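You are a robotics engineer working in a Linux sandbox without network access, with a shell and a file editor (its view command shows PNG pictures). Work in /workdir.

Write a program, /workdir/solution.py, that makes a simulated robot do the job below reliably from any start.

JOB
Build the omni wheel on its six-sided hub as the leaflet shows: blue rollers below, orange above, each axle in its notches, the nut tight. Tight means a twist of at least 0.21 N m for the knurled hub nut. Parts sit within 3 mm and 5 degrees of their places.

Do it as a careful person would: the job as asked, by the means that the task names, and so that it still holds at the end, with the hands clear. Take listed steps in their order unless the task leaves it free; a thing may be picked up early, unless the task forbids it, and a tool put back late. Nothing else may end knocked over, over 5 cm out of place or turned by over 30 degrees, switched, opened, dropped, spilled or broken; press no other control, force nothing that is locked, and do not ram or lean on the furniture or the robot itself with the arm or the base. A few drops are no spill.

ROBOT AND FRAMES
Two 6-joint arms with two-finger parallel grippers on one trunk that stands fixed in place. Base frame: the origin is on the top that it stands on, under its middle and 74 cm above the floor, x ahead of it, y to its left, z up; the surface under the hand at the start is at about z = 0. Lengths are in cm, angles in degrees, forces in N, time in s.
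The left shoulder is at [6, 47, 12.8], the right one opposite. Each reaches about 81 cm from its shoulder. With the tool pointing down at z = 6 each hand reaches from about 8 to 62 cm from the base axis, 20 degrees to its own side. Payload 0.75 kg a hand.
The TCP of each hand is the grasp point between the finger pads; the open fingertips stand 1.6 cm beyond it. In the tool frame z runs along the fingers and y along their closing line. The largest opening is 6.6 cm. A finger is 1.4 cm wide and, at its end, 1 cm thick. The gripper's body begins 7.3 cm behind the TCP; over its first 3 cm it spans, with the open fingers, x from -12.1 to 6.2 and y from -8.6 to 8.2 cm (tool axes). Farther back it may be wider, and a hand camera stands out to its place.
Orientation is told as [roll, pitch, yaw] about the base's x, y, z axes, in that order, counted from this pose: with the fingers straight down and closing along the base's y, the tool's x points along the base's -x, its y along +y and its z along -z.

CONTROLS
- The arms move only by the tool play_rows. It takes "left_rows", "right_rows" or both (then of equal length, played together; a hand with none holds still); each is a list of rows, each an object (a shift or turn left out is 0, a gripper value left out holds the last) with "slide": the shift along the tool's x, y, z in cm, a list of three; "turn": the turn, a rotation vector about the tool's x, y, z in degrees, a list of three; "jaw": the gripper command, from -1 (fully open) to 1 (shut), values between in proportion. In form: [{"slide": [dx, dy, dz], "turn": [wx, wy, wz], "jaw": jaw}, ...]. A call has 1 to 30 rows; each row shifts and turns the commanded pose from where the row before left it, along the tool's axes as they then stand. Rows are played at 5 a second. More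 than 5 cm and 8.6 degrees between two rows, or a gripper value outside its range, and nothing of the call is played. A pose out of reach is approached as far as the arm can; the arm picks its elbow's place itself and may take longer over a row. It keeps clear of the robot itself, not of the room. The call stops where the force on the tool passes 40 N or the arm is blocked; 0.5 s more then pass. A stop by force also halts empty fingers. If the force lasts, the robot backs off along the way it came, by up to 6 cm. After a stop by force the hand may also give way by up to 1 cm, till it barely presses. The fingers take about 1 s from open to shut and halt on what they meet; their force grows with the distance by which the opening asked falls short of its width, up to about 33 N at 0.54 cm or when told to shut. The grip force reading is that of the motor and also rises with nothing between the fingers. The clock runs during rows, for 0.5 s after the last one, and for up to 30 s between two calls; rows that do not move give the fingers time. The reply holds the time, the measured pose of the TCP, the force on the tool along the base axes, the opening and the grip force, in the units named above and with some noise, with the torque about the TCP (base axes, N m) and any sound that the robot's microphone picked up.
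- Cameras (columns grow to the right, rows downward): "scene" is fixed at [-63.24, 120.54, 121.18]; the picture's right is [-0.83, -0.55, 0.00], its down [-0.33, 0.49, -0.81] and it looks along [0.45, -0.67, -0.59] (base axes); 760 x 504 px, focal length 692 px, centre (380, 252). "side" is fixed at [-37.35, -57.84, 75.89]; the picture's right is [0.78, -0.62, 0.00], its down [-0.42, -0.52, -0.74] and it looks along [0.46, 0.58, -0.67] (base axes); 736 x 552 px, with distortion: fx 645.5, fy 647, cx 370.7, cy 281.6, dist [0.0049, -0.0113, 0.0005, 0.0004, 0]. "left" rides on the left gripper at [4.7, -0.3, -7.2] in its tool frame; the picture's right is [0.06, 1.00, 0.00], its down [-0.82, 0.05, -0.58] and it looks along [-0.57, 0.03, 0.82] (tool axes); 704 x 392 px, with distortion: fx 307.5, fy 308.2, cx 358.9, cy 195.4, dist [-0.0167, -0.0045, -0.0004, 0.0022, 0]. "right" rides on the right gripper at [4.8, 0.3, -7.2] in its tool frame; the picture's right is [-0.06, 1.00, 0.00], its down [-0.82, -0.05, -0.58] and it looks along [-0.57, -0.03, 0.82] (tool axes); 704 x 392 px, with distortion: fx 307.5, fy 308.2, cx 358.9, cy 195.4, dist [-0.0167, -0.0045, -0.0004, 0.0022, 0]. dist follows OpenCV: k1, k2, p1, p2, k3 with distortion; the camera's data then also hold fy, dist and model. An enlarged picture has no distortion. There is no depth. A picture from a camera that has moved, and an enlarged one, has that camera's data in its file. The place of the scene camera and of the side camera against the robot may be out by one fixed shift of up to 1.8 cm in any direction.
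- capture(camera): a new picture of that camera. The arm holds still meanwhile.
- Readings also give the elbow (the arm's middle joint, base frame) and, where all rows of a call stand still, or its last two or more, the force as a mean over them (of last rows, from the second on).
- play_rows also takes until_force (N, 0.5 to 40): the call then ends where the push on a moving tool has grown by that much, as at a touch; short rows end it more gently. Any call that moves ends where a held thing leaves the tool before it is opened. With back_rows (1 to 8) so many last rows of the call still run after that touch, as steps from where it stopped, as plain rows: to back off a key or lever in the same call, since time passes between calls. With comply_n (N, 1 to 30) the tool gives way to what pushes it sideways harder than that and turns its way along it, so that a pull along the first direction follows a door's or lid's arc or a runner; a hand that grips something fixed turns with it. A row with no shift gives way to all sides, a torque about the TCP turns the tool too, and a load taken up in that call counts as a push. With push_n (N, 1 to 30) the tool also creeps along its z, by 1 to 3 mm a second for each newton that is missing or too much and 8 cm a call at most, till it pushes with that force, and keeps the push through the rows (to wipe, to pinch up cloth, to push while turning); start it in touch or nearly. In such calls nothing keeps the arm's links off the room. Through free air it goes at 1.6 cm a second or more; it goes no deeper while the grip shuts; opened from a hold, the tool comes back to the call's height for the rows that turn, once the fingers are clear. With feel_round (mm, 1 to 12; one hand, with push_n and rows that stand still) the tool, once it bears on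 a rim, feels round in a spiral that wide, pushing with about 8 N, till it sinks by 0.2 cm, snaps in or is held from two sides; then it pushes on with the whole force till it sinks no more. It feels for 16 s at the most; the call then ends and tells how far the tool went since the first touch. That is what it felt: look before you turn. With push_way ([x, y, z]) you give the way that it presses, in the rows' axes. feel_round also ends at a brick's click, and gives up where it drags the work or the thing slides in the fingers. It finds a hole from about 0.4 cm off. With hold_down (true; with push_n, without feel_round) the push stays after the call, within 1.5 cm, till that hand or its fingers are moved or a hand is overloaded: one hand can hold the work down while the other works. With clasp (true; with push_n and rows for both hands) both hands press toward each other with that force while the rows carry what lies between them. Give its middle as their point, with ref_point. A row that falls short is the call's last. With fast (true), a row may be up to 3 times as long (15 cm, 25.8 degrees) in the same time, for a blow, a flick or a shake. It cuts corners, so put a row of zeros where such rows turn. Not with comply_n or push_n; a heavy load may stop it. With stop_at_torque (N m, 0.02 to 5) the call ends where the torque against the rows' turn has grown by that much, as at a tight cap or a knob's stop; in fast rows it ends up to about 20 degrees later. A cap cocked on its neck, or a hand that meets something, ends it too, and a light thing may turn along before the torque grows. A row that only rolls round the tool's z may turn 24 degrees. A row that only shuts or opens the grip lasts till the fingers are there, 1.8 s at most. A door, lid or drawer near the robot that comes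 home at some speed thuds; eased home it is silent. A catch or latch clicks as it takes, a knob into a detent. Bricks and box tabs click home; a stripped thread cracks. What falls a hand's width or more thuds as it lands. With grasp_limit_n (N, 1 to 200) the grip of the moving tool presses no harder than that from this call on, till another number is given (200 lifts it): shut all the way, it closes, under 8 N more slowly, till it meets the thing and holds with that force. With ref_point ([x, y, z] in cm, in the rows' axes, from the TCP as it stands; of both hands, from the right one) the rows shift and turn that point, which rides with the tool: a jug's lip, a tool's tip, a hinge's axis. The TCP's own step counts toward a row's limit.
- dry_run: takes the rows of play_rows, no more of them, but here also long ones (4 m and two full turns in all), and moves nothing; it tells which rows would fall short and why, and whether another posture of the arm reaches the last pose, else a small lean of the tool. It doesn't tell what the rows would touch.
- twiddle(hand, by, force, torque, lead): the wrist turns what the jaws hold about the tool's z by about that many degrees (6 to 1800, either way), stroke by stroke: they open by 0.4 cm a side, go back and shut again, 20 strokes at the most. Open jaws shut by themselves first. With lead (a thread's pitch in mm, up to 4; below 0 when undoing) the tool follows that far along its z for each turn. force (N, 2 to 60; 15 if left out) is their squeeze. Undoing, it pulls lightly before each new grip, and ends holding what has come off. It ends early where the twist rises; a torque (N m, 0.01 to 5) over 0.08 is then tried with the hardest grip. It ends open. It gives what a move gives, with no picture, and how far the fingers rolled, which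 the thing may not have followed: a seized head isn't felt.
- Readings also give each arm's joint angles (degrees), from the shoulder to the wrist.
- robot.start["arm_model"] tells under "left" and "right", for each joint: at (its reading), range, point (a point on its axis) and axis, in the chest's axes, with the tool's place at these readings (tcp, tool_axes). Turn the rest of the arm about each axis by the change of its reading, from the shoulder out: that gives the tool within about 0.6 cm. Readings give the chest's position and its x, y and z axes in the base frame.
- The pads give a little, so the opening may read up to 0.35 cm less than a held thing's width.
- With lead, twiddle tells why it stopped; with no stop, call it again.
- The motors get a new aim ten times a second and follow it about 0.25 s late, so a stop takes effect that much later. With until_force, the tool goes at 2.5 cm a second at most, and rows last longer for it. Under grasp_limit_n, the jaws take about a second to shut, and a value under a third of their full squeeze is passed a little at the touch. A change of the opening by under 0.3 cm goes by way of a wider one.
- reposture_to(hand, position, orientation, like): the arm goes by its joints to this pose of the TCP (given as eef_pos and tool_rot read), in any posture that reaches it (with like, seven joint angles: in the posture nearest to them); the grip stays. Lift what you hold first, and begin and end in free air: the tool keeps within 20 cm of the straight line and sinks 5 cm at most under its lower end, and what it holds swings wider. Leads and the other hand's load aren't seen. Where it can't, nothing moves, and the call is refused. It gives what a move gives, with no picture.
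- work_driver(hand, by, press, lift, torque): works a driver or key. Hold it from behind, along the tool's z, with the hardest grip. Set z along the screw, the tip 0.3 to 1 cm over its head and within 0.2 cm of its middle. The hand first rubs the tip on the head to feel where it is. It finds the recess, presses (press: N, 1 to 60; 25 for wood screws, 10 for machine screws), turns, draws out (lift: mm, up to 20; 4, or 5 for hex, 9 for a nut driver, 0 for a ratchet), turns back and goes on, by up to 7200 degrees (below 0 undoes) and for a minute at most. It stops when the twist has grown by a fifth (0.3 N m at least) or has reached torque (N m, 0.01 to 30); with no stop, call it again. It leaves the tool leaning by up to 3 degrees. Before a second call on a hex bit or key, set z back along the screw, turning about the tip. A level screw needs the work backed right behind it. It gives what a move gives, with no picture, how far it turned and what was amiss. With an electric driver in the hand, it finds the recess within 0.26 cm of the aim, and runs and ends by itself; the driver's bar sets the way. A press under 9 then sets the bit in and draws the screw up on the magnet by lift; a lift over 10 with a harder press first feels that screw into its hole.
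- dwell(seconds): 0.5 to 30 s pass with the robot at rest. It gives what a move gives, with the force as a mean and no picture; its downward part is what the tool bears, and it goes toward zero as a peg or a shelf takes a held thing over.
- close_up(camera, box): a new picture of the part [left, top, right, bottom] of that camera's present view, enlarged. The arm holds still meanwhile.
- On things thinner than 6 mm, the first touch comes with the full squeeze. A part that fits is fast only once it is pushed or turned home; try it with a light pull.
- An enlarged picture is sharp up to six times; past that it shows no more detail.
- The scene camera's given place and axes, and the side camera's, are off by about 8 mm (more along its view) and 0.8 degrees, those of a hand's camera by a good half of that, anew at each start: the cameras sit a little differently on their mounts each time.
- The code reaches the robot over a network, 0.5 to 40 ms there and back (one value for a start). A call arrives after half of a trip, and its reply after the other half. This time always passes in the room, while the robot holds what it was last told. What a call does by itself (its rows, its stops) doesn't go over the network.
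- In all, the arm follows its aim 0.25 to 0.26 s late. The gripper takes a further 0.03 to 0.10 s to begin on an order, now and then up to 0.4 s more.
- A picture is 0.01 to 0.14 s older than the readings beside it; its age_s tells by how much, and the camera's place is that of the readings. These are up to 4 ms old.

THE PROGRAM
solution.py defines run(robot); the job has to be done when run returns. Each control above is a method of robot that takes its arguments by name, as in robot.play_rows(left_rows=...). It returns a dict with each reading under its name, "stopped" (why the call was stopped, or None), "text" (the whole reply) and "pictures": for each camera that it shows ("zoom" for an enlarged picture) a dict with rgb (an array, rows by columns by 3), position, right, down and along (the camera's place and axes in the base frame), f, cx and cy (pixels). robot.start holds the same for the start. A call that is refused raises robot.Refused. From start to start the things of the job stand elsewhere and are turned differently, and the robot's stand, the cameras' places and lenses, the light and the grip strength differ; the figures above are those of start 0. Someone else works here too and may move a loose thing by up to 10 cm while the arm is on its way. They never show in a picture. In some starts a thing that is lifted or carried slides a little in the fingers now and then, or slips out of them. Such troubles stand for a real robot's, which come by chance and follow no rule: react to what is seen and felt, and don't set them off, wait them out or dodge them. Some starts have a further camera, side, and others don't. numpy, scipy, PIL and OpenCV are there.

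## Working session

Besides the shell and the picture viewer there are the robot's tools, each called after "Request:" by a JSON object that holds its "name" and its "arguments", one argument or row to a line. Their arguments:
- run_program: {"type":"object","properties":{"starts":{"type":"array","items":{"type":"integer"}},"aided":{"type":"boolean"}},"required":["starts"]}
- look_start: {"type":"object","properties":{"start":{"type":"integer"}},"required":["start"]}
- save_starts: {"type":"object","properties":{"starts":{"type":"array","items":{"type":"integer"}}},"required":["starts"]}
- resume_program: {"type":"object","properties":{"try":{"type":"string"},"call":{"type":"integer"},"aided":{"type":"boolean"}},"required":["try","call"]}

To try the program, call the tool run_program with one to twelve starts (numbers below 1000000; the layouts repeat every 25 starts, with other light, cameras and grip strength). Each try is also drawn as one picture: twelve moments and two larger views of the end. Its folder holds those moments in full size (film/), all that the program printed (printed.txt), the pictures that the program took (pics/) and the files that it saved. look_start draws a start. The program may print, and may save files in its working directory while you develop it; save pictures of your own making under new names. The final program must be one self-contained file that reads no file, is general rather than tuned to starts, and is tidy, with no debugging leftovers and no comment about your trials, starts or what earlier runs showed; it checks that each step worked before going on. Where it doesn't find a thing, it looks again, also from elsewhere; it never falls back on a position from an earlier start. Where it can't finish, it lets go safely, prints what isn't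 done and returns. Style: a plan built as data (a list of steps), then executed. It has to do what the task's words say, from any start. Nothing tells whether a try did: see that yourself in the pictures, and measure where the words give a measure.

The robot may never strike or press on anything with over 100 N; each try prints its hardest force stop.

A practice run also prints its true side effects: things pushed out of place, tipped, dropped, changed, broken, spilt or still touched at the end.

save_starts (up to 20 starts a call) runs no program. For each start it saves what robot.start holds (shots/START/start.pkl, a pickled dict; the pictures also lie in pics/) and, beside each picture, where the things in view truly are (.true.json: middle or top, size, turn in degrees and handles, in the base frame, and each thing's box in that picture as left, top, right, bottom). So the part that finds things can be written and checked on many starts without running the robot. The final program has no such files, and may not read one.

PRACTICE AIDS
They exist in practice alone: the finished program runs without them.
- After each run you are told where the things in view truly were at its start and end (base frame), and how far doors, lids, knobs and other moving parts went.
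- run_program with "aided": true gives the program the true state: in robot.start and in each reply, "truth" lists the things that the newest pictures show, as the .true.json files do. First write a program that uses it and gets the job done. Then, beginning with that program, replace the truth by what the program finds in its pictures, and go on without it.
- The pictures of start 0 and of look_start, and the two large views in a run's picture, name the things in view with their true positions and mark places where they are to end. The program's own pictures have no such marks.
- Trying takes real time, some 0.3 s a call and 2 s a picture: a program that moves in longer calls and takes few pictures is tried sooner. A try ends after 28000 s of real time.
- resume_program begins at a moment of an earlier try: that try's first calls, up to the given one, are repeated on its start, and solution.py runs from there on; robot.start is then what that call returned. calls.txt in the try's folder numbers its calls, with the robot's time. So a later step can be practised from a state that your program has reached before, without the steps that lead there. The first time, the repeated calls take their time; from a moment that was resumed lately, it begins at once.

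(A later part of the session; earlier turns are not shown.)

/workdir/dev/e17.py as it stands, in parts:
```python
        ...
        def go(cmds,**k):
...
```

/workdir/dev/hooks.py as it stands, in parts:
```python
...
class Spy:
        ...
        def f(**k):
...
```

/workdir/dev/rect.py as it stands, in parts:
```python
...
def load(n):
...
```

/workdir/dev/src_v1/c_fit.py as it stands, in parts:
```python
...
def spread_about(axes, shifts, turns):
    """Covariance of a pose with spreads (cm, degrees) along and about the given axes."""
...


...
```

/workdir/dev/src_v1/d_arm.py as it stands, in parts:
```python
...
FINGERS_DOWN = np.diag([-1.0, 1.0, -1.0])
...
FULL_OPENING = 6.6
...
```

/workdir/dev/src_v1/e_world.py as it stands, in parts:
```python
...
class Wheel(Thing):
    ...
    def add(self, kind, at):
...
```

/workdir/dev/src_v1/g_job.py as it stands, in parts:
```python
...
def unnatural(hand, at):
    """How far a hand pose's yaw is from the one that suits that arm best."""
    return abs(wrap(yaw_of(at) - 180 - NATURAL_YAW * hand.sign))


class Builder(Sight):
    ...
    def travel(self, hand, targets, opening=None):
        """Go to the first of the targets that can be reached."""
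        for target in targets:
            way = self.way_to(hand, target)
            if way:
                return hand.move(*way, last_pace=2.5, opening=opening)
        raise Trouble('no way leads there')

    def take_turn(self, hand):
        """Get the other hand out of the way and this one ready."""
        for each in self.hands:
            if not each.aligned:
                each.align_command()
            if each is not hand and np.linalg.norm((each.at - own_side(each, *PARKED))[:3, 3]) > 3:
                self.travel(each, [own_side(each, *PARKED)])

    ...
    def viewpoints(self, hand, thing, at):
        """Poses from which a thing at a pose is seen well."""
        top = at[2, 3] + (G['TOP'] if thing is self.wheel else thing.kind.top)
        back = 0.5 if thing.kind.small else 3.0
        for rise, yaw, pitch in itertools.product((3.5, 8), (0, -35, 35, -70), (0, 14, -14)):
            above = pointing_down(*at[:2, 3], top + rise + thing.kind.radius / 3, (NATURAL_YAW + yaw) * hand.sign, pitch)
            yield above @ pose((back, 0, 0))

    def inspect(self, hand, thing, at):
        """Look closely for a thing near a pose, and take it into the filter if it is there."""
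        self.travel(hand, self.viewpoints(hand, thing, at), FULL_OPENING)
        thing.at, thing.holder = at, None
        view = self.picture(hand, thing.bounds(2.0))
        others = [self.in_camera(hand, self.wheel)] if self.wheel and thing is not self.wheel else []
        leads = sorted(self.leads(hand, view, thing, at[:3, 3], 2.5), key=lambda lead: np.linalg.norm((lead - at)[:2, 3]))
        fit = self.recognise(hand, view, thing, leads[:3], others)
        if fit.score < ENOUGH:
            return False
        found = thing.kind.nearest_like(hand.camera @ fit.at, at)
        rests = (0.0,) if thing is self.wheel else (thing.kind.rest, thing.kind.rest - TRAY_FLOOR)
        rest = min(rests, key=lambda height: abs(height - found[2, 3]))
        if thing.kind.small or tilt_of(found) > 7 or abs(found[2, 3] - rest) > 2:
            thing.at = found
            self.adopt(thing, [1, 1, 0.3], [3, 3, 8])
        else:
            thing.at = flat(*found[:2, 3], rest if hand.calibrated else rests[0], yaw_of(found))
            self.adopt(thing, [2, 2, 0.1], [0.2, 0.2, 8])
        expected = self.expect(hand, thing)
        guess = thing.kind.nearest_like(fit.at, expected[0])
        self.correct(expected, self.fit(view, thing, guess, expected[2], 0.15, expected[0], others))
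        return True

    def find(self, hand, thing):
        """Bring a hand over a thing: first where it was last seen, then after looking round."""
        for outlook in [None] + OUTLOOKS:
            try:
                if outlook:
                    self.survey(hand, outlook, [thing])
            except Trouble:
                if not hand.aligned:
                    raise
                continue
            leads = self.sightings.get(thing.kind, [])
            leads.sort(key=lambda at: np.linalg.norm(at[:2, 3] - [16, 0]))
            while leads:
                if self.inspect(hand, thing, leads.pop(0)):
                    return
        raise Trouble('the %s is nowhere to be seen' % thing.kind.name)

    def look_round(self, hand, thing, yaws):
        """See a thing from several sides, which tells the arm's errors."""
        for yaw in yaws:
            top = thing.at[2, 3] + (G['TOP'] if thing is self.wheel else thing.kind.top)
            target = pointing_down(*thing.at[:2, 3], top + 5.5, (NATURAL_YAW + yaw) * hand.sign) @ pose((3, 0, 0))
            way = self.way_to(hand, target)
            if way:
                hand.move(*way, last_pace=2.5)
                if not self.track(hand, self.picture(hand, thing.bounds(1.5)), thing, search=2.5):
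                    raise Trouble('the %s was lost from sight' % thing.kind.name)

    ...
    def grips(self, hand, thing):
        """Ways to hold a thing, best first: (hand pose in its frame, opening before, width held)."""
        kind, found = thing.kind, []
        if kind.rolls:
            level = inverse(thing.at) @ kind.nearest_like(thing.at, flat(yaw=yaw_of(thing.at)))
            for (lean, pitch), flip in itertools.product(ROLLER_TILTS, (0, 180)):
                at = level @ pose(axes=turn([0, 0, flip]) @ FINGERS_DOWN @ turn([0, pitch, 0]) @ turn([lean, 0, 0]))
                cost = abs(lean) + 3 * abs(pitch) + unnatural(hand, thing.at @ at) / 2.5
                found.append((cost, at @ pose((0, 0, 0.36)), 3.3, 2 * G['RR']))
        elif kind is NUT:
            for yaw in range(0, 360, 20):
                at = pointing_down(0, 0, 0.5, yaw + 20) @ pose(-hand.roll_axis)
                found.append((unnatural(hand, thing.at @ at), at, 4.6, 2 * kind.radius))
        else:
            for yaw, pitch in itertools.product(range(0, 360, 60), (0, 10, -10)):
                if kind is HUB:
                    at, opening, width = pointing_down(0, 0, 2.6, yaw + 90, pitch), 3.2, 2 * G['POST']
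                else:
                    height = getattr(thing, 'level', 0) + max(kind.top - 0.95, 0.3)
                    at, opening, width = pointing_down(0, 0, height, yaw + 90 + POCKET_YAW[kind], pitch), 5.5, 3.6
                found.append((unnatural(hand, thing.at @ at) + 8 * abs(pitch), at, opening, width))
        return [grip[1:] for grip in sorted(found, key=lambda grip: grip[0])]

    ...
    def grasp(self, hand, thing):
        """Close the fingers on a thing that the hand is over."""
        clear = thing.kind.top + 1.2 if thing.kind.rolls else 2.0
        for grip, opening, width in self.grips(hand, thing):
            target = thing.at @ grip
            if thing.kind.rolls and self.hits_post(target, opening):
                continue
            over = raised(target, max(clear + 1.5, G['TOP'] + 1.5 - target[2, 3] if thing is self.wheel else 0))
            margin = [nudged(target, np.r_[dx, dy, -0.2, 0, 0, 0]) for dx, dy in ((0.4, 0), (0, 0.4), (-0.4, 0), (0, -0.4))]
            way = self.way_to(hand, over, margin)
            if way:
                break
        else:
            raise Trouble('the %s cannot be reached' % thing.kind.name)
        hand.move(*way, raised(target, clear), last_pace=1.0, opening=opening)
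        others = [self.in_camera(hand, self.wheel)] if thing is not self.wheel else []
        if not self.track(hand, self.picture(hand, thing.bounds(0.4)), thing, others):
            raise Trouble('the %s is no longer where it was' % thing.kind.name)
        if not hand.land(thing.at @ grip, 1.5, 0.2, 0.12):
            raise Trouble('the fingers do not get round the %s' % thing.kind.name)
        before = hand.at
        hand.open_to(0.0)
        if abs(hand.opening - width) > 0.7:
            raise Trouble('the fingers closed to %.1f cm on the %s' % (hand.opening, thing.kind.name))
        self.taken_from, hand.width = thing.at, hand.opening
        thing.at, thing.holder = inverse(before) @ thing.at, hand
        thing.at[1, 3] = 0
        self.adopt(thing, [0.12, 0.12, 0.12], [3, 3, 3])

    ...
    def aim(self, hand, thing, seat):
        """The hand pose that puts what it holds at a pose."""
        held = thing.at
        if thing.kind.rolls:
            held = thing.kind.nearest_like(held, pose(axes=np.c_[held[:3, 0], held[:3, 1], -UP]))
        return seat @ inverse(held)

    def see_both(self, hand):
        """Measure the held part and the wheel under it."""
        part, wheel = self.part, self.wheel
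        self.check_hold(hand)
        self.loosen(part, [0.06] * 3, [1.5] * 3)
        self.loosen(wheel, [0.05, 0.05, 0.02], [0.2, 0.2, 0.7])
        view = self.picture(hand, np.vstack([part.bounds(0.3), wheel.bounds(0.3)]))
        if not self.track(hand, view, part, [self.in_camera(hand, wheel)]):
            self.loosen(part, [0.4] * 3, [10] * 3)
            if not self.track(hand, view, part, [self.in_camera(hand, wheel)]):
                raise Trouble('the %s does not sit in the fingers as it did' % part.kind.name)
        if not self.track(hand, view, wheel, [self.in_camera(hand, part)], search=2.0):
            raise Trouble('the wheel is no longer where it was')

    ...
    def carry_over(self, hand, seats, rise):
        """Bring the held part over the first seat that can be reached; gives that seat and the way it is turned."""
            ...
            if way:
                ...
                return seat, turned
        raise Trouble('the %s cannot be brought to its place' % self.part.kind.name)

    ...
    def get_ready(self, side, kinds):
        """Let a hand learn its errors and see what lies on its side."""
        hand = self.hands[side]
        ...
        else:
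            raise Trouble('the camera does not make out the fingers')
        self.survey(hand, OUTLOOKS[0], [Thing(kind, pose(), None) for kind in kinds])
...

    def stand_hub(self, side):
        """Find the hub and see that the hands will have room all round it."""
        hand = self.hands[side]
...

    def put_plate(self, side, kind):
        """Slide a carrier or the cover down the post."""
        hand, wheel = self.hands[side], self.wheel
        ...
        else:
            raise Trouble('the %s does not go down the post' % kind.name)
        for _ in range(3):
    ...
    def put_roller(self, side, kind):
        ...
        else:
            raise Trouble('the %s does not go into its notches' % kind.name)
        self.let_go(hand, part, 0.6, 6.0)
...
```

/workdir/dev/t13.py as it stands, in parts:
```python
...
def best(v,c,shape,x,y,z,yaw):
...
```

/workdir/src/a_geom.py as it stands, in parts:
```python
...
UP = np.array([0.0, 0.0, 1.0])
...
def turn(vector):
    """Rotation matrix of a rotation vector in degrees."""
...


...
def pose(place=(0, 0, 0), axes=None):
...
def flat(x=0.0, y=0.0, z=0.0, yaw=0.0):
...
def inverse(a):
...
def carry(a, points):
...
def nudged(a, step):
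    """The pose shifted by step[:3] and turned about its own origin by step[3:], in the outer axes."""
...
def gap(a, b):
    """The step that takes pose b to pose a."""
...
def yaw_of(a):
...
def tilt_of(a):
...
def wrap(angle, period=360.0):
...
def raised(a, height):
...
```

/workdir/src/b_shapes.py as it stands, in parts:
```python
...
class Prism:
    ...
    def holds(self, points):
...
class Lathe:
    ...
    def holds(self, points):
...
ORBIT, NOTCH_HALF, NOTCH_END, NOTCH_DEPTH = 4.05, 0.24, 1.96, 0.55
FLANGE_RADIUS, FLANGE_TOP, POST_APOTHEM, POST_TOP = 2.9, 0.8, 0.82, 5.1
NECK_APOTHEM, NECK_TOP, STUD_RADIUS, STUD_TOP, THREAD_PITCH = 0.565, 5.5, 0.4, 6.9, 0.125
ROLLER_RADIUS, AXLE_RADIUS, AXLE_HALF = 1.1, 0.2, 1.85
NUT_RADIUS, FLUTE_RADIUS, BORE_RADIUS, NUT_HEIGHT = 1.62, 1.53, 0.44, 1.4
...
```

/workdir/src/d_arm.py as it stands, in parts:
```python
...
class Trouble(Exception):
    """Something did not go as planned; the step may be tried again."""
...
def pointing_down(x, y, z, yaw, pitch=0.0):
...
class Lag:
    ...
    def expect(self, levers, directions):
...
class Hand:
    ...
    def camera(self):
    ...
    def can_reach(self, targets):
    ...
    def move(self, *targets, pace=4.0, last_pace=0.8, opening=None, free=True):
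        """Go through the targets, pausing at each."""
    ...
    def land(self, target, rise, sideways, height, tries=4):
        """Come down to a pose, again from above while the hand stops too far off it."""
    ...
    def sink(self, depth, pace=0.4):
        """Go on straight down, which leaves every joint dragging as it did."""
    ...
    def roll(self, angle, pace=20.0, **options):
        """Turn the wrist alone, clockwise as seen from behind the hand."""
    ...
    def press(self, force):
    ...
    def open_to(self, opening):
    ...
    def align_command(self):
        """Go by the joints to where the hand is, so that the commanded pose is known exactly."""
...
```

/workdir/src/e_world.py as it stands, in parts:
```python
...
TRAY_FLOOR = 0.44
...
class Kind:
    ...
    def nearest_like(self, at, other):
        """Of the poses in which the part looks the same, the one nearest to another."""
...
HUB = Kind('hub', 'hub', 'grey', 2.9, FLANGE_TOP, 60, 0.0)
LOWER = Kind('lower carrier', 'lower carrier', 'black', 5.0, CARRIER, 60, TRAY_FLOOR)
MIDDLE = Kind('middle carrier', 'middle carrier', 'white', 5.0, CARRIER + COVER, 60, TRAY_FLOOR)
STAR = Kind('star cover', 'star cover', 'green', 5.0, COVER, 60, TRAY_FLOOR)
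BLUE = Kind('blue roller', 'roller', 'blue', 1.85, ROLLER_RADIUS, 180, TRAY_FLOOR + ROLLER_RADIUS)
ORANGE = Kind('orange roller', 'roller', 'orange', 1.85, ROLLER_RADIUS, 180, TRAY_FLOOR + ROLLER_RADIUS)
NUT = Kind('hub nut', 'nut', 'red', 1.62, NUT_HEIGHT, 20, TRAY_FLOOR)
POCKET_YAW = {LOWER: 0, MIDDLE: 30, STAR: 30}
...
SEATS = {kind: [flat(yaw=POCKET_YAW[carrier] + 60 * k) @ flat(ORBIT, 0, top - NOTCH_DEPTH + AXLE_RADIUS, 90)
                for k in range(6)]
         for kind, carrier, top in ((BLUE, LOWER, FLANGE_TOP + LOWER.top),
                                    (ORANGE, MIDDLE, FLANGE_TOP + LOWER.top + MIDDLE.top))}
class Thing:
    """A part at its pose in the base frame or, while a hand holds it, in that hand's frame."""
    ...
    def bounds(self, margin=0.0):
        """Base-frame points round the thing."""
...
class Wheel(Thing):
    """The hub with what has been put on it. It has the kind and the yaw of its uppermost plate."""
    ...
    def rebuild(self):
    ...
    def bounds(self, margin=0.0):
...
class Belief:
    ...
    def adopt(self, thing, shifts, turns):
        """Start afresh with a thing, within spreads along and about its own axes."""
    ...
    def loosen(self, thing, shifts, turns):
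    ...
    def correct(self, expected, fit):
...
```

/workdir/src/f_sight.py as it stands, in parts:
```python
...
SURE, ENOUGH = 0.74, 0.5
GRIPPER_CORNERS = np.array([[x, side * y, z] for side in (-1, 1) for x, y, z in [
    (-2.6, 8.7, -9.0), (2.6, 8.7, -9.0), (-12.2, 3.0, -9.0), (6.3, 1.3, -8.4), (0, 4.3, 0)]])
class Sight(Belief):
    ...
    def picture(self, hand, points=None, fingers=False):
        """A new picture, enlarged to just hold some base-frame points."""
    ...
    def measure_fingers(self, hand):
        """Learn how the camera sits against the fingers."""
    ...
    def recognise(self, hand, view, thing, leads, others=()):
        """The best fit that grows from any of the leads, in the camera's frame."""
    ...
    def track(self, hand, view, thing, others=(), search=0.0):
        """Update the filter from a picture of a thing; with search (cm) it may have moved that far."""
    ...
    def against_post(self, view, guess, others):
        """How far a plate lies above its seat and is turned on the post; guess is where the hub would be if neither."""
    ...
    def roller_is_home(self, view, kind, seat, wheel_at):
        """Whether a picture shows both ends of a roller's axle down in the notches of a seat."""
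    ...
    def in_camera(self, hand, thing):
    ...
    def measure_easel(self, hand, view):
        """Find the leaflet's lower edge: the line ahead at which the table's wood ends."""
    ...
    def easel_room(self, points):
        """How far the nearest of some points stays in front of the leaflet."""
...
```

```bash
cd /workdir; cat > src/g_handling.py <<'E'


# ---------------------------------------------------------------- handling

CRUISE = 10.5
NATURAL_YAW = -90.0
# x, y (to the hand's own side), z, yaw, pitch of the poses from which the table is searched
OUTLOOKS = [(16, 28, 20, -90, 20), (6, 25, 20, -90, 20), (17, 8, 20, -90, 20), (11, 16, 22, -90, 20),
            (23, 26, 24, -100, 20), (0, 24, 22, -100, 25), (17, 34, 22, -170, 15), (18, 14, 24, -170, 15),
            (19, -8, 22, -120, 15)]
OVER_TRAY, OVER_MIDDLE = OUTLOOKS[0], OUTLOOKS[2]
FACING_EASEL = (13, 3, 20, -10, 0)
PARKED = (20, 34, 20, -50, 0)
# lean about the axle and pitch about the closing line with which a roller may be taken
ROLLER_TILTS = list(itertools.product((0, 8, -8, 14, -14, 20, -20), (0, 9, -9, 15, -15, 21, -21)))


def own_side(hand, x, y, z, yaw, pitch):
    return pointing_down(x, y * hand.sign, z, yaw * hand.sign, pitch)


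def unnatural(hand, at):
    """How far a hand pose's yaw is from the one that suits that arm best."""
    return abs(wrap(yaw_of(at) - 180 - NATURAL_YAW * hand.sign))


def apart(a, b):
    """The level distance between two poses."""
    return np.linalg.norm((a - b)[:2, 3])


def leeway(target):
    """Poses round a target that the hand must be able to reach as well."""
    return [pose((dx, dy, -0.2)) @ target for dx, dy in ((0.4, 0), (0, 0.4), (-0.4, 0), (0, -0.4))]


class Handler(Sight):
    """Moves the hands, and finds, takes and carries parts."""

    def __init__(self, robot):
        super().__init__(robot)
        self.sightings, self.part, self.taken_at = {}, None, None

    # ---- getting about

    def way_to(self, hand, target, then=()):
        """Waypoints over everything on the table to a pose from which others can be reached, or None."""
        if min(self.easel_room(carry(at, GRIPPER_CORNERS)) for at in (target, *then)) < 0.6:
            return None
        here = hand.at
        near_wheel = self.wheel and min(apart(at, self.wheel.at) for at in (here, target)) < 10
        hop = apart(here, target) < 5 and min(here[2, 3], target[2, 3]) > (8 if near_wheel else 5)
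        lift, drop = ([raised(at, CRUISE - at[2, 3])] if at[2, 3] < CRUISE - 1 else [] for at in (here, target))
        before, after = (pose([18, 17 * hand.sign, CRUISE + 3], at[:3, :3]) for at in (here, target))
        ways = [[]] * int(hop) + [lift + via + drop for via in ([], [before], [after], [before, after])]
        return next((way + [target] for way in ways if hand.can_reach(way + [target, *then])), None)

    def travel(self, hand, targets, opening=None):
        """Go to the first of the targets that can be reached."""
        for target in targets:
            way = self.way_to(hand, target)
            if way:
                return hand.move(*way, last_pace=2.5, opening=opening)
        raise Trouble('no way leads there')

    def park(self, hand):
        if not hand.aligned:
            hand.align_command()
        x, y = hand.at[:2, 3]
        if x > 26:
            back = pose((24 - x, -np.clip(y * hand.sign - 34, 0, 12) * hand.sign, 1))
            hand.move(back @ hand.at, last_pace=3.0)
        if apart(hand.at, own_side(hand, *PARKED)) > 3:
            self.travel(hand, [own_side(hand, *PARKED)])

    def take_turn(self, hand):
        """Get the other hand out of the way and this one ready."""
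        self.park(next(other for other in self.hands if other is not hand))
        if not hand.aligned:
            hand.align_command()

    # ---- finding

    def survey(self, hand, outlook, things):
        """Look from high up and note where things like these may lie."""
        way = self.way_to(hand, own_side(hand, *outlook))
        if not way:
            return
        hand.move(*way, last_pace=2.5, opening=FULL_OPENING)
        view = self.picture(hand)
        middle = hand.at[:3, 3] + 4 * hand.camera[:3, 2] * [1, 1, 0]
        for thing in things:
            leads = self.leads(hand, view, thing, middle, 20)
            if leads and not thing.kind.small:
                fit = self.recognise(hand, view, thing, leads)
                place = hand.camera @ fit.at
                nearest = min(leads, key=lambda at: apart(at, place))
                leads = [flat(*nearest[:3, 3], yaw_of(place))] if fit.score > ENOUGH else []
            known = self.sightings.get(thing.kind, [])
            self.sightings[thing.kind] = leads + [at for at in known if all(apart(at, lead) > 2.5 for lead in leads)]

    def viewpoints(self, hand, thing, at, yaws=(0, -35, 35, -70)):
        """Poses from which a thing at a pose is seen well."""
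        top = at[2, 3] + (STUD_TOP if thing is self.wheel else thing.kind.top) + thing.kind.radius / 3
        back = pose((0.5 if thing.kind.small else 3.0, 0, 0))
        for rise, yaw, pitch in itertools.product((3.5, 8), yaws, (0, 14, -14)):
            yield pointing_down(*at[:2, 3], top + rise, (NATURAL_YAW + yaw) * hand.sign, pitch) @ back

    def inspect(self, hand, thing, at):
        """Look closely for a thing near a pose, and take it into the filter if it is there."""
        self.travel(hand, self.viewpoints(hand, thing, at), FULL_OPENING)
        thing.at, thing.holder = at, None
        view = self.picture(hand, thing.bounds(2.0))
        others = [self.in_camera(hand, self.wheel)] if self.wheel and thing is not self.wheel else []
        leads = sorted(self.leads(hand, view, thing, at[:3, 3], 2.5), key=lambda lead: apart(lead, at))
        fit = self.recognise(hand, view, thing, leads[:3], others)
        if fit.score < ENOUGH:
            return False
        found = thing.kind.nearest_like(hand.camera @ fit.at, at)
        rests = (0.0,) if thing is self.wheel else (thing.kind.rest, thing.kind.rest - TRAY_FLOOR)
        rest = min(rests, key=lambda height: abs(height - found[2, 3]))
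        if thing.kind.small or tilt_of(found) > 7 or abs(found[2, 3] - rest) > 2:
            thing.at = found
            self.adopt(thing, [1, 1, 0.3], [3, 3, 8])
        else:
            thing.at = flat(*found[:2, 3], rest if hand.calibrated else rests[0], yaw_of(found))
            self.adopt(thing, [2, 2, 0.1], [0.2, 0.2, 8])
        expected = self.expect(hand, thing)
        guess = thing.kind.nearest_like(fit.at, expected[0])
        self.correct(expected, self.fit(view, thing, guess, expected[2], 0.15, expected[0], others))
        return True

    def find(self, hand, thing):
        """Bring a hand over a thing: first where it was last seen, then after looking round."""
        for outlook in [None] + OUTLOOKS:
            if outlook:
                self.survey(hand, outlook, [thing])
            leads = self.sightings.get(thing.kind, [])
            leads.sort(key=lambda at: apart(at, self.wheel.at if self.wheel else flat(16, 0)))
            while leads:
                if self.inspect(hand, thing, leads.pop(0)):
                    return
        raise Trouble('the %s is nowhere to be seen' % thing.kind.name)

    def look_round(self, hand, thing, yaws):
        """See a thing from several sides, which tells the arm's errors."""
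        for yaw in yaws:
            way = self.way_to(hand, next(self.viewpoints(hand, thing, thing.at, [yaw])))
            if way:
                hand.move(*way, last_pace=2.5)
                if not self.track(hand, self.picture(hand, thing.bounds(1.5)), thing, search=2.5):
                    raise Trouble('the %s was lost from sight' % thing.kind.name)

    def find_wheel(self, hand):
        self.sightings[self.wheel.kind] = [self.wheel.at]
        self.find(hand, self.wheel)

    def see_wheel(self, hand, screens=(), turned=1.5):
        """Measure the wheel from where the hand is; gives the picture and the wheel's pose in it.

        screens are (shape, pose) pairs in the wheel's frame that may hide some of it."""
        wheel = self.wheel
        self.loosen(wheel, [0.15, 0.15, 0.02], [0.2, 0.2, turned])
        view = self.picture(hand, np.vstack([wheel.bounds(0.8), carry(wheel.at, 1.1 * STUD_TOP * UP)]))
        at = self.in_camera(hand, wheel)[1]
        fit = self.track(hand, view, wheel, [(shape, at @ place) for shape, place in screens], search=2.0)
        if not fit:
            raise Trouble('the wheel is no longer where it was')
        return view, fit.at

    # ---- gripping

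    def grips(self, hand, thing):
        """Ways to hold a thing, best first: (hand pose in its frame, opening before, width held)."""
        kind, found = thing.kind, []
        if kind.rolls:
            level = inverse(thing.at) @ kind.nearest_like(thing.at, flat(yaw=yaw_of(thing.at)))
            for (lean, pitch), flip, opening in itertools.product(ROLLER_TILTS, (0, 180), (3.3, 2.8)):
                at = level @ pose(axes=turn([0, 0, flip]) @ FINGERS_DOWN @ turn([0, pitch, 0]) @ turn([lean, 0, 0]))
                cost = abs(lean) + 3 * abs(pitch) + unnatural(hand, thing.at @ at) / 2.5
                if opening > 3 or apart(thing.at, self.wheel.at) < 8:
                    found.append((cost - 30 * opening, at @ pose((0, 0, 0.36)), opening, 2 * ROLLER_RADIUS))
        elif kind is NUT:
            for yaw, pitch in itertools.product(range(0, 360, 20), (0, 12, -12)):
                at = pointing_down(0, 0, 0.45, yaw, pitch) @ pose(-hand.roll_axis)
                found.append((unnatural(hand, thing.at @ at) + 20 * abs(pitch), at, 4.6, 2 * NUT_RADIUS))
        else:
            for yaw, pitch in itertools.product(range(0, 360, 60), (0, 10, -10)):
                if kind is HUB:
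                    at, opening, width = pointing_down(0, 0, 2.6, yaw + 90, pitch), 3.2, 2 * POST_APOTHEM
                else:
                    height = thing.level + max(kind.top - 0.95, 0.3)
                    at, width = pointing_down(0, 0, height, yaw + 90 + POCKET_YAW[kind], pitch), 3.6
                    opening = 4.1 if kind is STAR and apart(thing.at, self.wheel.at) < 1 else 5.5
                found.append((unnatural(hand, thing.at @ at) + 8 * abs(pitch), at, opening, width))
        return [grip[1:] for grip in sorted(found, key=lambda grip: grip[0])]

    def meets_wheel(self, at, opening):
        """Whether a finger at a hand pose would meet the post, a plate or a fitted roller."""
        rises = np.arange(-0.1, 6, 0.5)
        fingers = np.vstack([np.c_[0 * rises + x, side * (opening / 2 + inset + slope * rises), -rises]
                             for x in (-0.7, 0, 0.7) for side in (-1, 1)
                             for inset, slope in ((0, 0.09), (0.5, 0.15), (1.0, 0), (0.15, 0.44))])
        points = carry(inverse(self.wheel.at) @ at, fingers)
        post = np.interp(points[:, 2], [POST_TOP, NECK_TOP, STUD_TOP], [1.05, 0.6, 0.6], right=0)
        return np.any(np.hypot(*points[:, :2].T) < post) or np.any(self.wheel.shape.holds(points))

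    def grasp(self, hand, thing):
        """Close the fingers on a thing that the hand is over."""
        name, on_wheel = thing.kind.name, apart(thing.at, self.wheel.at) < 6
        clear = thing.kind.top + 1.2 if thing.kind.rolls else 2.0
        for grip, opening, width in self.grips(hand, thing):
            target = thing.at @ grip
            if thing.kind.small and self.meets_wheel(target, opening):
                continue
            over = raised(target, max(clear + 1.5, STUD_TOP + 1.5 - target[2, 3] if on_wheel else 0))
            way = self.way_to(hand, over, leeway(target))
            if way:
                break
        else:
            raise Trouble('the %s cannot be reached' % name)
        hand.move(*way, raised(target, clear), last_pace=1.0, opening=opening)
        others = [self.in_camera(hand, self.wheel)] if thing.kind is not self.wheel.kind else []
        if not self.track(hand, self.picture(hand, thing.bounds(0.4)), thing, others):
            raise Trouble('the %s is no longer where it was' % name)
        if not hand.land(thing.at @ grip, 1.5, 0.2, 0.14, 6):
            raise Trouble('the fingers do not get round the %s' % name)
        before = hand.at
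        hand.open_to(0.0)
        if abs(hand.opening - width) > 0.7:
            raise Trouble('the fingers closed to %.1f cm on the %s' % (hand.opening, name))
        if not on_wheel or thing.kind is HUB:
            self.taken_at = before
        hand.load, hand.width = thing, hand.opening
        thing.at, thing.holder = inverse(before) @ thing.at, hand
        thing.at[1, 3] = 0
        self.adopt(thing, [0.12, 0.12, 0.12], [3, 3, 3])

    def pick(self, hand, kind):
        self.part = Thing(kind, pose(), self.PART)
        self.find(hand, self.part)
        self.grasp(hand, self.part)
        hand.move(raised(hand.at, 2.5), last_pace=1.2)
        self.check_hold(hand)
        return self.part

    def check_hold(self, hand):
        if hand.opening < hand.width - 0.8:
            raise Trouble('the %s has slipped out of the fingers' % hand.load.kind.name)

    def release(self, hand):
        """Count what the hand holds as lying where it is."""
        thing, hand.load = hand.load, None
        thing.at, thing.holder = thing.place, None
        self.adopt(thing, [0.15, 0.15, 0.2], [3, 3, 3])

    def let_go(self, hand, slack, rise):
        """Open by some slack, back out along the fingers, rise and open fully."""
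        if hand.load:
            self.release(hand)
        hand.open_to(hand.opening + slack)
        back = hand.at @ pose((0, 0, -1.8))
        hand.move(back, raised(back, rise - 1.8), pace=1.0, last_pace=2.5)
        hand.open_to(FULL_OPENING)

    def put_back(self, hand):
        """Lay what the hand holds where it was taken from."""
        thing = hand.load
        self.travel(hand, [raised(self.taken_at, 2.0)])
        hand.move(raised(self.taken_at, 0.1), last_pace=0.5, free=False)
        self.let_go(hand, 1.0, 9.0)
        self.sightings.setdefault(thing.kind, []).append(thing.kind.nearest_like(thing.at, flat(yaw=yaw_of(thing.at))))

    def empty_hands(self):
        """Get both hands empty and up in free air."""
        for hand in self.hands:
            if hand.load and hand.opening < hand.width - 0.8:
                kind = hand.load.kind
                self.release(hand)
                hand.move(raised(hand.at, max(CRUISE - hand.at[2, 3], 0)), last_pace=1.5)
                self.survey(hand, OVER_MIDDLE, [Thing(kind, pose(), None)])
            elif hand.load:
                hand.move(raised(hand.at, max(CRUISE - hand.at[2, 3], 0)), last_pace=1.0)
                self.put_back(hand)
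            elif hand.at[2, 3] < CRUISE - 1:
                self.let_go(hand, 0.45, max(CRUISE - hand.at[2, 3], 2))

    # ---- carrying to the wheel

    def aim(self, hand, seat):
        """The hand pose that puts what it holds at a pose."""
        held = hand.load.at
        if hand.load.kind.rolls:
            held = hand.load.kind.nearest_like(held, pose(axes=np.c_[held[:3, 0], held[:3, 1], -UP]))
        return seat @ inverse(held)

    def carry_over(self, hand, options, rise):
        """Bring the held part over the first of some poses on the wheel that can be reached; gives its index."""
        for index, option in enumerate(options):
            target = self.aim(hand, self.wheel.at @ option)
            way = self.way_to(hand, raised(target, rise), leeway(target))
            if way:
                hand.move(*way, last_pace=1.5)
                self.see_both(hand)
                return index
        raise Trouble('the %s cannot be brought to its place' % self.part.kind.name)

    def see_part(self, hand, view, others=()):
        """Measure how the held part sits in the fingers."""
        self.check_hold(hand)
        for shift, spin in ((0.06, 1.5), (0.4, 10)):
            self.loosen(self.part, [shift] * 3, [spin] * 3)
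            fit = self.track(hand, view, self.part, others)
            if fit:
                return fit
        raise Trouble('the %s does not sit in the fingers as it did' % self.part.kind.name)

    def see_both(self, hand):
        """Measure the held part and the wheel under it."""
        part, wheel = self.part, self.wheel
        view = self.picture(hand, np.vstack([part.bounds(0.3), wheel.bounds(0.3)]))
        self.see_part(hand, view, [self.in_camera(hand, wheel)])
        self.loosen(wheel, [0.05, 0.05, 0.02], [0.2, 0.2, 0.7])
        if not self.track(hand, view, wheel, [self.in_camera(hand, part)], search=2.0):
            raise Trouble('the wheel is no longer where it was')

    def offset(self, seat):
        """How the part lies against a seat on the wheel, in the seat's axes."""
        at = inverse(self.wheel.at @ seat) @ self.part.place
        return gap(self.part.kind.nearest_like(at, pose()), pose())
E
rm src/g_job.py; cat > src/h_job.py <<'E'


# ---------------------------------------------------------------- the steps of the job

# room that the leaning hands need between the hub and the robot's pole, and between it and the leaflet
POLE_ROOM, EASEL_ROOM = 16.2, 11.8
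RUNNING_PUSH = 14.0
# push on the nut (N), which keeps the hub from turning on the table, and twist asked for (N m)
TIGHTENINGS = [(33, 0.32), (33, 0.32), (33, 0.32), (36, 0.3), (36, 0.27), (36, 0.25)]


class Builder(Handler):
    """Builds the wheel. checked holds the kinds of parts that have been seen to be in place."""

    def __init__(self, robot):
        super().__init__(robot)
        self.checked, self.nut_height, self.tight = set(), None, False

    def get_ready(self, hand, plate, *others):
        """Let a hand learn its errors and see what lies on its side."""
        for each in self.hands:
            if not each.aligned:
                each.align_command()
        if hand.at[0, 3] > 26:
            self.park(hand)
        for outlook in OUTLOOKS:
            self.travel(hand, [own_side(hand, *outlook)], FULL_OPENING)
            if self.measure_fingers(hand):
                break
        else:
            raise Trouble('the camera does not make out the fingers')
        self.survey(hand, OVER_TRAY, [Thing(kind, pose(), None) for kind in (plate, *others)])
        thing = Thing(plate, pose(), self.PART)
        self.find(hand, thing)
        self.look_round(hand, thing, (-50, 50, 0))
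        hand.calibrated, self.sightings[plate] = True, [thing.at]
        self.park(hand)

    def stand_hub(self, hand):
        """Find the hub and see that the hands will have room all round it."""
        self.take_turn(hand)
        if self.easel is None:
            self.travel(hand, [own_side(hand, *FACING_EASEL)])
            self.measure_easel(hand, self.picture(hand))
        hub = self.wheel or Wheel(self.WHEEL)
        self.survey(hand, OVER_MIDDLE, [hub])
        self.wheel = hub
        self.find(hand, hub)
        self.look_round(hand, hub, (-35,))
        x, y = hub.at[:2, 3]
        farthest = max(x + self.easel_room(hub.at[None, :3, 3]) - EASEL_ROOM, POLE_ROOM)
        if not POLE_ROOM - 0.3 < x < farthest + 0.3:
            goal = flat(np.clip((POLE_ROOM + farthest) / 2, POLE_ROOM, 17.5), y, 0, yaw_of(hub.at))
            self.grasp(hand, hub)
            target = self.aim(hand, goal)
            hand.move(raised(hand.at, 0.8), raised(target, 0.8), target, pace=1.0, free=False)
            self.let_go(hand, 1.5, 9.0)
            self.find_wheel(hand)
        self.checked.add(HUB)

    # ---- carriers and cover

    def see_on_post(self, hand, seat):
        """How far the held plate is above its seat, and how far it is turned on the post."""
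        view = self.picture(hand, np.vstack([self.part.bounds(0.5), carry(self.wheel.at, STUD_TOP * UP)]))
        at = self.see_part(hand, view).at
        return self.against_post(view, at @ inverse(seat), [(self.part.shape, at)])

    def leave_plate(self, hand, seat, twist):
        """Turn the held plate square to the post and let it go."""
        for _ in range(3):
            if abs(twist) > 0.8:
                hand.roll(twist + 0.3 * np.sign(twist))
                twist = self.see_on_post(hand, seat)[1]
        self.wheel.at = nudged(self.wheel.at, self.offset(seat) * [0, 0, 0, 0, 0, 1])
        self.release(hand)

    def put_plate(self, hand, kind):
        """Slide a carrier or the cover down the post."""
        wheel, seat = self.wheel, flat(z=self.wheel.height)
        self.take_turn(hand)
        self.find_wheel(hand)
        self.pick(hand, kind)
        turns = sorted((flat(yaw=60 * k - wheel.twist / 2) for k in range(6)),
                       key=lambda turned: unnatural(hand, self.aim(hand, wheel.at @ turned)))
        turned = turns[self.carry_over(hand, [seat @ turned for turned in turns], STUD_TOP + 1.0 - wheel.height)]
        for _ in range(4):
            entry = self.aim(hand, wheel.at @ flat(z=NECK_TOP + 0.35) @ turned)
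            hand.land(entry, 1.5, 0.12, 0.25)
            hand.move(self.aim(hand, wheel.at @ raised(seat, 0.05) @ turned), last_pace=0.6, free=False)
            height, twist = self.see_on_post(hand, seat)
            if height < 0.35:
                break
            hand.move(raised(entry, 2.0))
            self.see_both(hand)
        else:
            self.checked -= {BLUE if kind is MIDDLE else ORANGE}
            raise Trouble('the %s does not go down the post' % kind.name)
        self.leave_plate(hand, seat, twist)
        wheel.plates.append(kind)
        wheel.rebuild()
        self.let_go(hand, 0.45 if kind is STAR else 1.9, STUD_TOP + 3.5 - hand.at[2, 3])

    def settle_plate(self, hand, kind):
        """See that the uppermost plate is down and square to the post; turn it, or take it off, if not."""
        wheel, seat = self.wheel, flat(z=self.wheel.level)
        self.take_turn(hand)
        for limit in (1.8, 2.4, 3.0, 4.5):
            for yaw in (0, -50, 50):
                self.travel(hand, self.viewpoints(hand, wheel, wheel.at, (yaw, 0)), FULL_OPENING)
                view, at = self.see_wheel(hand)
                height, wheel.twist = self.against_post(view, at, [(wheel.plate, at)])
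                if height < 0.2:
                    break
            if height < 0.2 and abs(wheel.twist) < limit:
                return self.checked.add(kind)
            self.part = Thing(kind, wheel.at @ seat, self.PART)
            self.adopt(self.part, [0.1, 0.1, 0.3], [1, 1, 1])
            self.grasp(hand, self.part)
            if height >= 0.2:
                wheel.plates.pop()
                wheel.rebuild()
                self.checked -= {BLUE if kind is MIDDLE else ORANGE}
                raise Trouble('the %s is not down on its seat' % kind.name)
            self.leave_plate(hand, seat, self.see_on_post(hand, seat)[1])
            self.let_go(hand, 0.45 if kind is STAR else 1.9, STUD_TOP + 3.5 - hand.at[2, 3])
        raise Trouble('the %s does not stay square to the post' % kind.name)

    # ---- rollers

    def not_home(self, hand, kind, numbers, yaws):
        """The seats whose rollers are home from none of several sides (None: from where the hand is)."""
        wheel = self.wheel
        for yaw in yaws:
            if not numbers:
                break
            if yaw is not None:
                self.travel(hand, self.viewpoints(hand, wheel, wheel.at, (yaw, yaw / 2, 0)), FULL_OPENING)
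            view, at = self.see_wheel(hand, [(kind.shape, SEATS[kind][k]) for k in numbers])
            numbers = {k for k in numbers if not self.roller_is_home(view, kind, SEATS[kind][k], at)}
            wheel.twist = self.against_post(view, at, [(wheel.plate, at)])[1]
        self.sightings.setdefault(kind, []).extend(wheel.at @ SEATS[kind][k] for k in numbers)
        return numbers

    def put_roller(self, hand, kind):
        """Lay a roller's axle into a pair of free notches, the hand leaning outward to clear the carrier."""
        wheel = self.wheel
        self.take_turn(hand)
        self.pick(hand, kind)
        options = [(k, lean, SEATS[kind][k] @ pose(axes=turn([lean, 0, 0]) @ turn([0, 0, flip])))
                   for k in set(range(6)) - wheel.rollers[kind] for flip in (0, 180) for lean in (18, 13, 8)]
        options.sort(key=lambda option: unnatural(hand, self.aim(hand, wheel.at @ option[2])) - 10 * option[1])
        number, _, leaning = options[self.carry_over(hand, [option[2] for option in options], 3.0)]
        if not any(self.lower_roller(hand, SEATS[kind][number], leaning) for _ in range(8)):
            raise Trouble('the %s does not go into its notches' % kind.name)
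        wheel.rollers[kind].add(number)
        wheel.rebuild()
        self.let_go(hand, 0.6, 6.0)
        self.count_rollers(hand, kind, {number}, (None, 0, -50, 50))

    def lower_roller(self, hand, seat, leaning):
        """Bring the held roller down to just over its notches, by stages; False where it comes out askew."""
        wheel = self.wheel
        corners = carry(self.aim(hand, leaning), [[x, y, 0] for x in (-0.7, 0.7) for y in (-2.05, 2.05)])
        rise = max(0.3, wheel.height + 0.15 - corners[np.hypot(*corners[:, :2].T) < ORBIT, 2].min())
        hover = self.aim(hand, wheel.at @ raised(leaning, 1.6))
        hand.move(raised(hover, 1.2))
        hand.land(hover, 1.2, 0.08, 0.35)
        self.see_both(hand)
        off = self.offset(seat)
        if np.any(np.abs(off[[0, 1, 5]]) > [0.1, 0.14, 3.5]):
            return False
        hand.sink(off[2] - 0.95)
        off = self.offset(seat)
        if np.any(np.abs(off[:3] - [0, 0, 0.95]) > [0.17, 0.2, 0.22]):
            return False
        hand.sink(off[2] - rise)
        self.see_both(hand)
        return np.all(np.abs(self.offset(seat) - [0, 0, rise, 0, 0, 0]) < [0.16, 0.13, 0.25, 90, 5, 4])

    def count_rollers(self, hand, kind, numbers, yaws):
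        astray = self.not_home(hand, kind, numbers, yaws)
        if astray:
            self.wheel.rollers[kind] -= astray
            self.wheel.rebuild()
            raise Trouble('a %s is not in its notches' % kind.name)

    def check_rollers(self, hand, kind):
        self.take_turn(hand)
        self.count_rollers(hand, kind, set(range(6)), (0, -50, 50, -90))
        self.checked.add(kind)

    # ---- the nut

    def over_stud(self, hand, height, yaw):
        """The hand pose with the wrist's roll axis on the stud."""
        place = carry(self.wheel.at, height * UP)
        return pointing_down(*place, NATURAL_YAW * hand.sign + yaw) @ pose(-hand.roll_axis)

    def free_stroke(self, hand):
        """How far the wrist can turn over the stud, half to either side of its natural yaw."""
        for stroke in (240, 200, 160, 120, 80):
            poses = [self.over_stud(hand, STUD_TOP - 0.3, yaw) for yaw in np.linspace(stroke, -stroke, 9) / 2]
            if self.way_to(hand, raised(poses[0], 3.0), poses):
                return stroke
        raise Trouble('the hand has no room over the stud')

    def start_nut(self, hand):
        """Set the nut on the stud and give it its first turn."""
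        wheel, seat = self.wheel, flat(z=STUD_TOP)
        self.take_turn(hand)
        self.find_wheel(hand)
        stroke = min(self.free_stroke(hand), 120)
        self.pick(hand, NUT)
        turned = flat(yaw=yaw_of(self.over_stud(hand, 0, stroke / 2)) - yaw_of(self.aim(hand, wheel.at)))
        self.carry_over(hand, [seat @ turned], 2.0)
        for _ in range(8):
            hover = self.aim(hand, wheel.at @ raised(seat, 0.5) @ turned)
            hand.move(raised(hover, 1.2))
            hand.land(hover, 1.2, 0.07, 0.25)
            self.see_both(hand)
            if np.hypot(*self.offset(seat)[:2]) < 0.11:
                hand.sink(self.offset(seat)[2] + 0.5)
                self.see_both(hand)
                if self.offset(seat)[2] < -0.25:
                    break
        else:
            raise Trouble('the nut does not go on the stud')
        self.release(hand)
        self.nut_height = STUD_TOP - 0.5
        hand.press(7)
        hand.roll(stroke)
        hand.press(0)
        self.let_go(hand, 1.6, 3.5)

    def see_nut(self, hand, yaw):
        """Look at the nut on the stud; gives how far it is above the cover."""
        hand.move(raised(hand.at, 1.0), self.over_stud(hand, self.nut_height + NUT_HEIGHT + 1.8, yaw),
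                  pace=1.5, last_pace=1.5, opening=5.2)
        view, at = self.see_wheel(hand, [(NUT.shape, flat(z=self.nut_height))], turned=8)
        spread = spread_about(at[:3, :3], [0.05, 0.05, 0.2], [1, 1, 5])
        fit = max((self.fit(view, Thing(NUT, pose(), None), at @ flat(z=self.nut_height - 0.04, yaw=spin), spread, 0.15)
                   for spin in (0, 5, 10, 15)), key=lambda f: f.score)
        if fit.score < ENOUGH:
            raise Trouble('the nut is not seen on the stud')
        self.nut_height = (inverse(at) @ fit.at)[2, 3]
        return self.nut_height - self.wheel.height

    def rub_nut(self, hand, yaw, push, angle, **options):
        """Press both fingertips on top of the nut and turn it by friction; the push holds the hub still."""
        hand.open_to(2.3)
        hand.land(self.over_stud(hand, self.nut_height + NUT_HEIGHT + 0.3, yaw), 1.2, 0.1, 0.25)
        hand.sink(0.6)
        hand.press(push / 2)
        hand.press(push)
        hand.roll(angle, **options)
        hand.press(0)

    def run_nut_down(self, hand):
        self.take_turn(hand)
        self.find_wheel(hand)
        stroke, before = self.free_stroke(hand), np.inf
        for _ in range(8 + 3000 // stroke):
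            left = self.see_nut(hand, stroke / 2)
            if left < 0.055 or before - 0.015 < left < 0.14:
                return self.checked.add(NUT)
            self.rub_nut(hand, stroke / 2, RUNNING_PUSH, np.clip((left - 0.02) / THREAD_PITCH * 360, 80, stroke))
            before = left
        raise Trouble('the nut does not run down the thread')

    def tighten_nut(self, hand):
        """Turn the nut until the wrist is stopped by the twist, and see that it is down on the cover."""
        self.take_turn(hand)
        self.find_wheel(hand)
        for push, torque in TIGHTENINGS:
            self.see_nut(hand, 40)
            try:
                self.rub_nut(hand, 40, push, 80, pace=2.7, stop_at_torque=torque)
            except Stopped as stop:
                self.tight = self.see_nut(hand, 0) < 0.14 and 'torque grew' in str(stop)
                hand.align_command()
                if self.tight:
                    return
        raise Trouble('the nut does not take the twist')
E
cat > src/i_plan.py <<'E'


# ---------------------------------------------------------------- the plan

Step = collections.namedtuple('Step', 'name hands action arguments is_done')
TRIES_PER_STEP = 8


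def make_plan(job):
    """The steps in the leaflet's order. Each lists the hands that try it in turn, and tells when it is done."""
    left, right = job.hands
    lefts, rights = (left, left, left, right), (right, right, right, left)

    def plate_steps(hands, kind):
        return [Step('put on the ' + kind.name, hands, job.put_plate, [kind],
                     lambda: job.wheel and kind in job.wheel.plates),
                Step('settle the ' + kind.name, hands, job.settle_plate, [kind], lambda: kind in job.checked)]

    def roller_steps(hands, kind):
        return [Step('lay in %s %d' % (kind.name, count), hands, job.put_roller, [kind],
                     lambda count=count: job.wheel and len(job.wheel.rollers[kind]) >= count)
                for count in range(1, 7)] + [
                Step('check the %ss' % kind.name, hands, job.check_rollers, [kind], lambda: kind in job.checked)]

    return [
        Step('ready the left hand', [left], job.get_ready, [LOWER, BLUE, NUT], lambda: left.calibrated),
        Step('ready the right hand', [right], job.get_ready, [MIDDLE, STAR, ORANGE], lambda: right.calibrated),
        Step('stand the hub clear', lefts, job.stand_hub, [], lambda: HUB in job.checked),
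        *plate_steps(lefts, LOWER),
        *roller_steps(lefts, BLUE),
        *plate_steps(rights, MIDDLE),
        *roller_steps(rights, ORANGE),
        *plate_steps(rights, STAR),
        Step('start the nut', lefts, job.start_nut, [], lambda: job.nut_height is not None),
        Step('run the nut down', lefts, job.run_nut_down, [], lambda: NUT in job.checked),
        Step('tighten the nut', lefts, job.tighten_nut, [], lambda: job.tight),
    ]


def attempt(robot, name, action, *arguments):
    """Run an action; if it goes wrong, say so and give False."""
    try:
        action(*arguments)
    except (Trouble, robot.Refused, np.linalg.LinAlgError) as trouble:
        print('%s: %s' % (name, trouble))
        return False
    return True


def execute(robot, job, plan):
    """Always take the first step that is not done, until none is left or one has failed too often."""
    failures = collections.Counter()
    while True:
        step = next((step for step in plan if not step.is_done()), None)
        if step is None or failures[step.name] == TRIES_PER_STEP:
            return
        hand = step.hands[failures[step.name] % len(step.hands)]
        if not attempt(robot, step.name, step.action, hand, *step.arguments):
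            failures[step.name] += 1
            if not any(attempt(robot, 'empty the hands', job.empty_hands) for _ in range(3)):
                return


def run(robot):
    job = Builder(robot)
    plan = make_plan(job)
    execute(robot, job, plan)
    for hand in job.hands:
        attempt(robot, 'park the %s hand' % hand.side, job.park, hand)
    missing = [step.name for step in plan if not step.is_done()]
    print('Not done: %s.' % '; '.join(missing) if missing else 'The wheel is built and its nut is tight.')
E
sed -i '1s/^/import collections\n/' src/a_geom.py; head -4 src/a_geom.py
```

```text
import collections
import copy
import itertools
```

```bash
cd /workdir; ls; ls src dev; wc -l src/*.py; cat mk.sh lg.sh; nproc
```

```text
dev
lg.sh
mk.sh
mont.py
pics
runs
shots
solution.py
src
start0
tri.py
v
dev:
RESUME
base.py
e1.py
e10.py
e11.py
e12.py
e13.py
e14.py
e15.py
e16.py
e17.py
e2.py
e3.py
e4.py
e5.py
e6.py
e7.py
e8.py
e9.py
ed.py
hooks.py
kin.py
rect.py
src_v1
t1.py
t10.py
t11.py
t12.py
t13.py
t14.py
t2.pkl
t2.py
t3.py
t4.py
t5.py
t6.py
t7.py
t8.py
t9.py
vt.py

src:
a_geom.py
b_shapes.py
c_fit.py
d_arm.py
e_world.py
f_sight.py
g_handling.py
h_job.py
i_plan.py
   71 src/a_geom.py
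  219 src/b_shapes.py
  184 src/c_fit.py
  248 src/d_arm.py
  149 src/e_world.py
  196 src/f_sight.py
  330 src/g_handling.py
  284 src/h_job.py
   71 src/i_plan.py
 1752 total
#!/bin/bash
cd /workdir; cat src/*.py dev/hooks.py dev/$1.py > solution.py
#!/bin/bash
grep -E "STEP|OFFSET|TRUTH|grasp|Trouble|Error|!!|sound|False|TWIST|NOTE" /workdir/runs/$1/log.txt | cut -c1-${2:-260}
2
```

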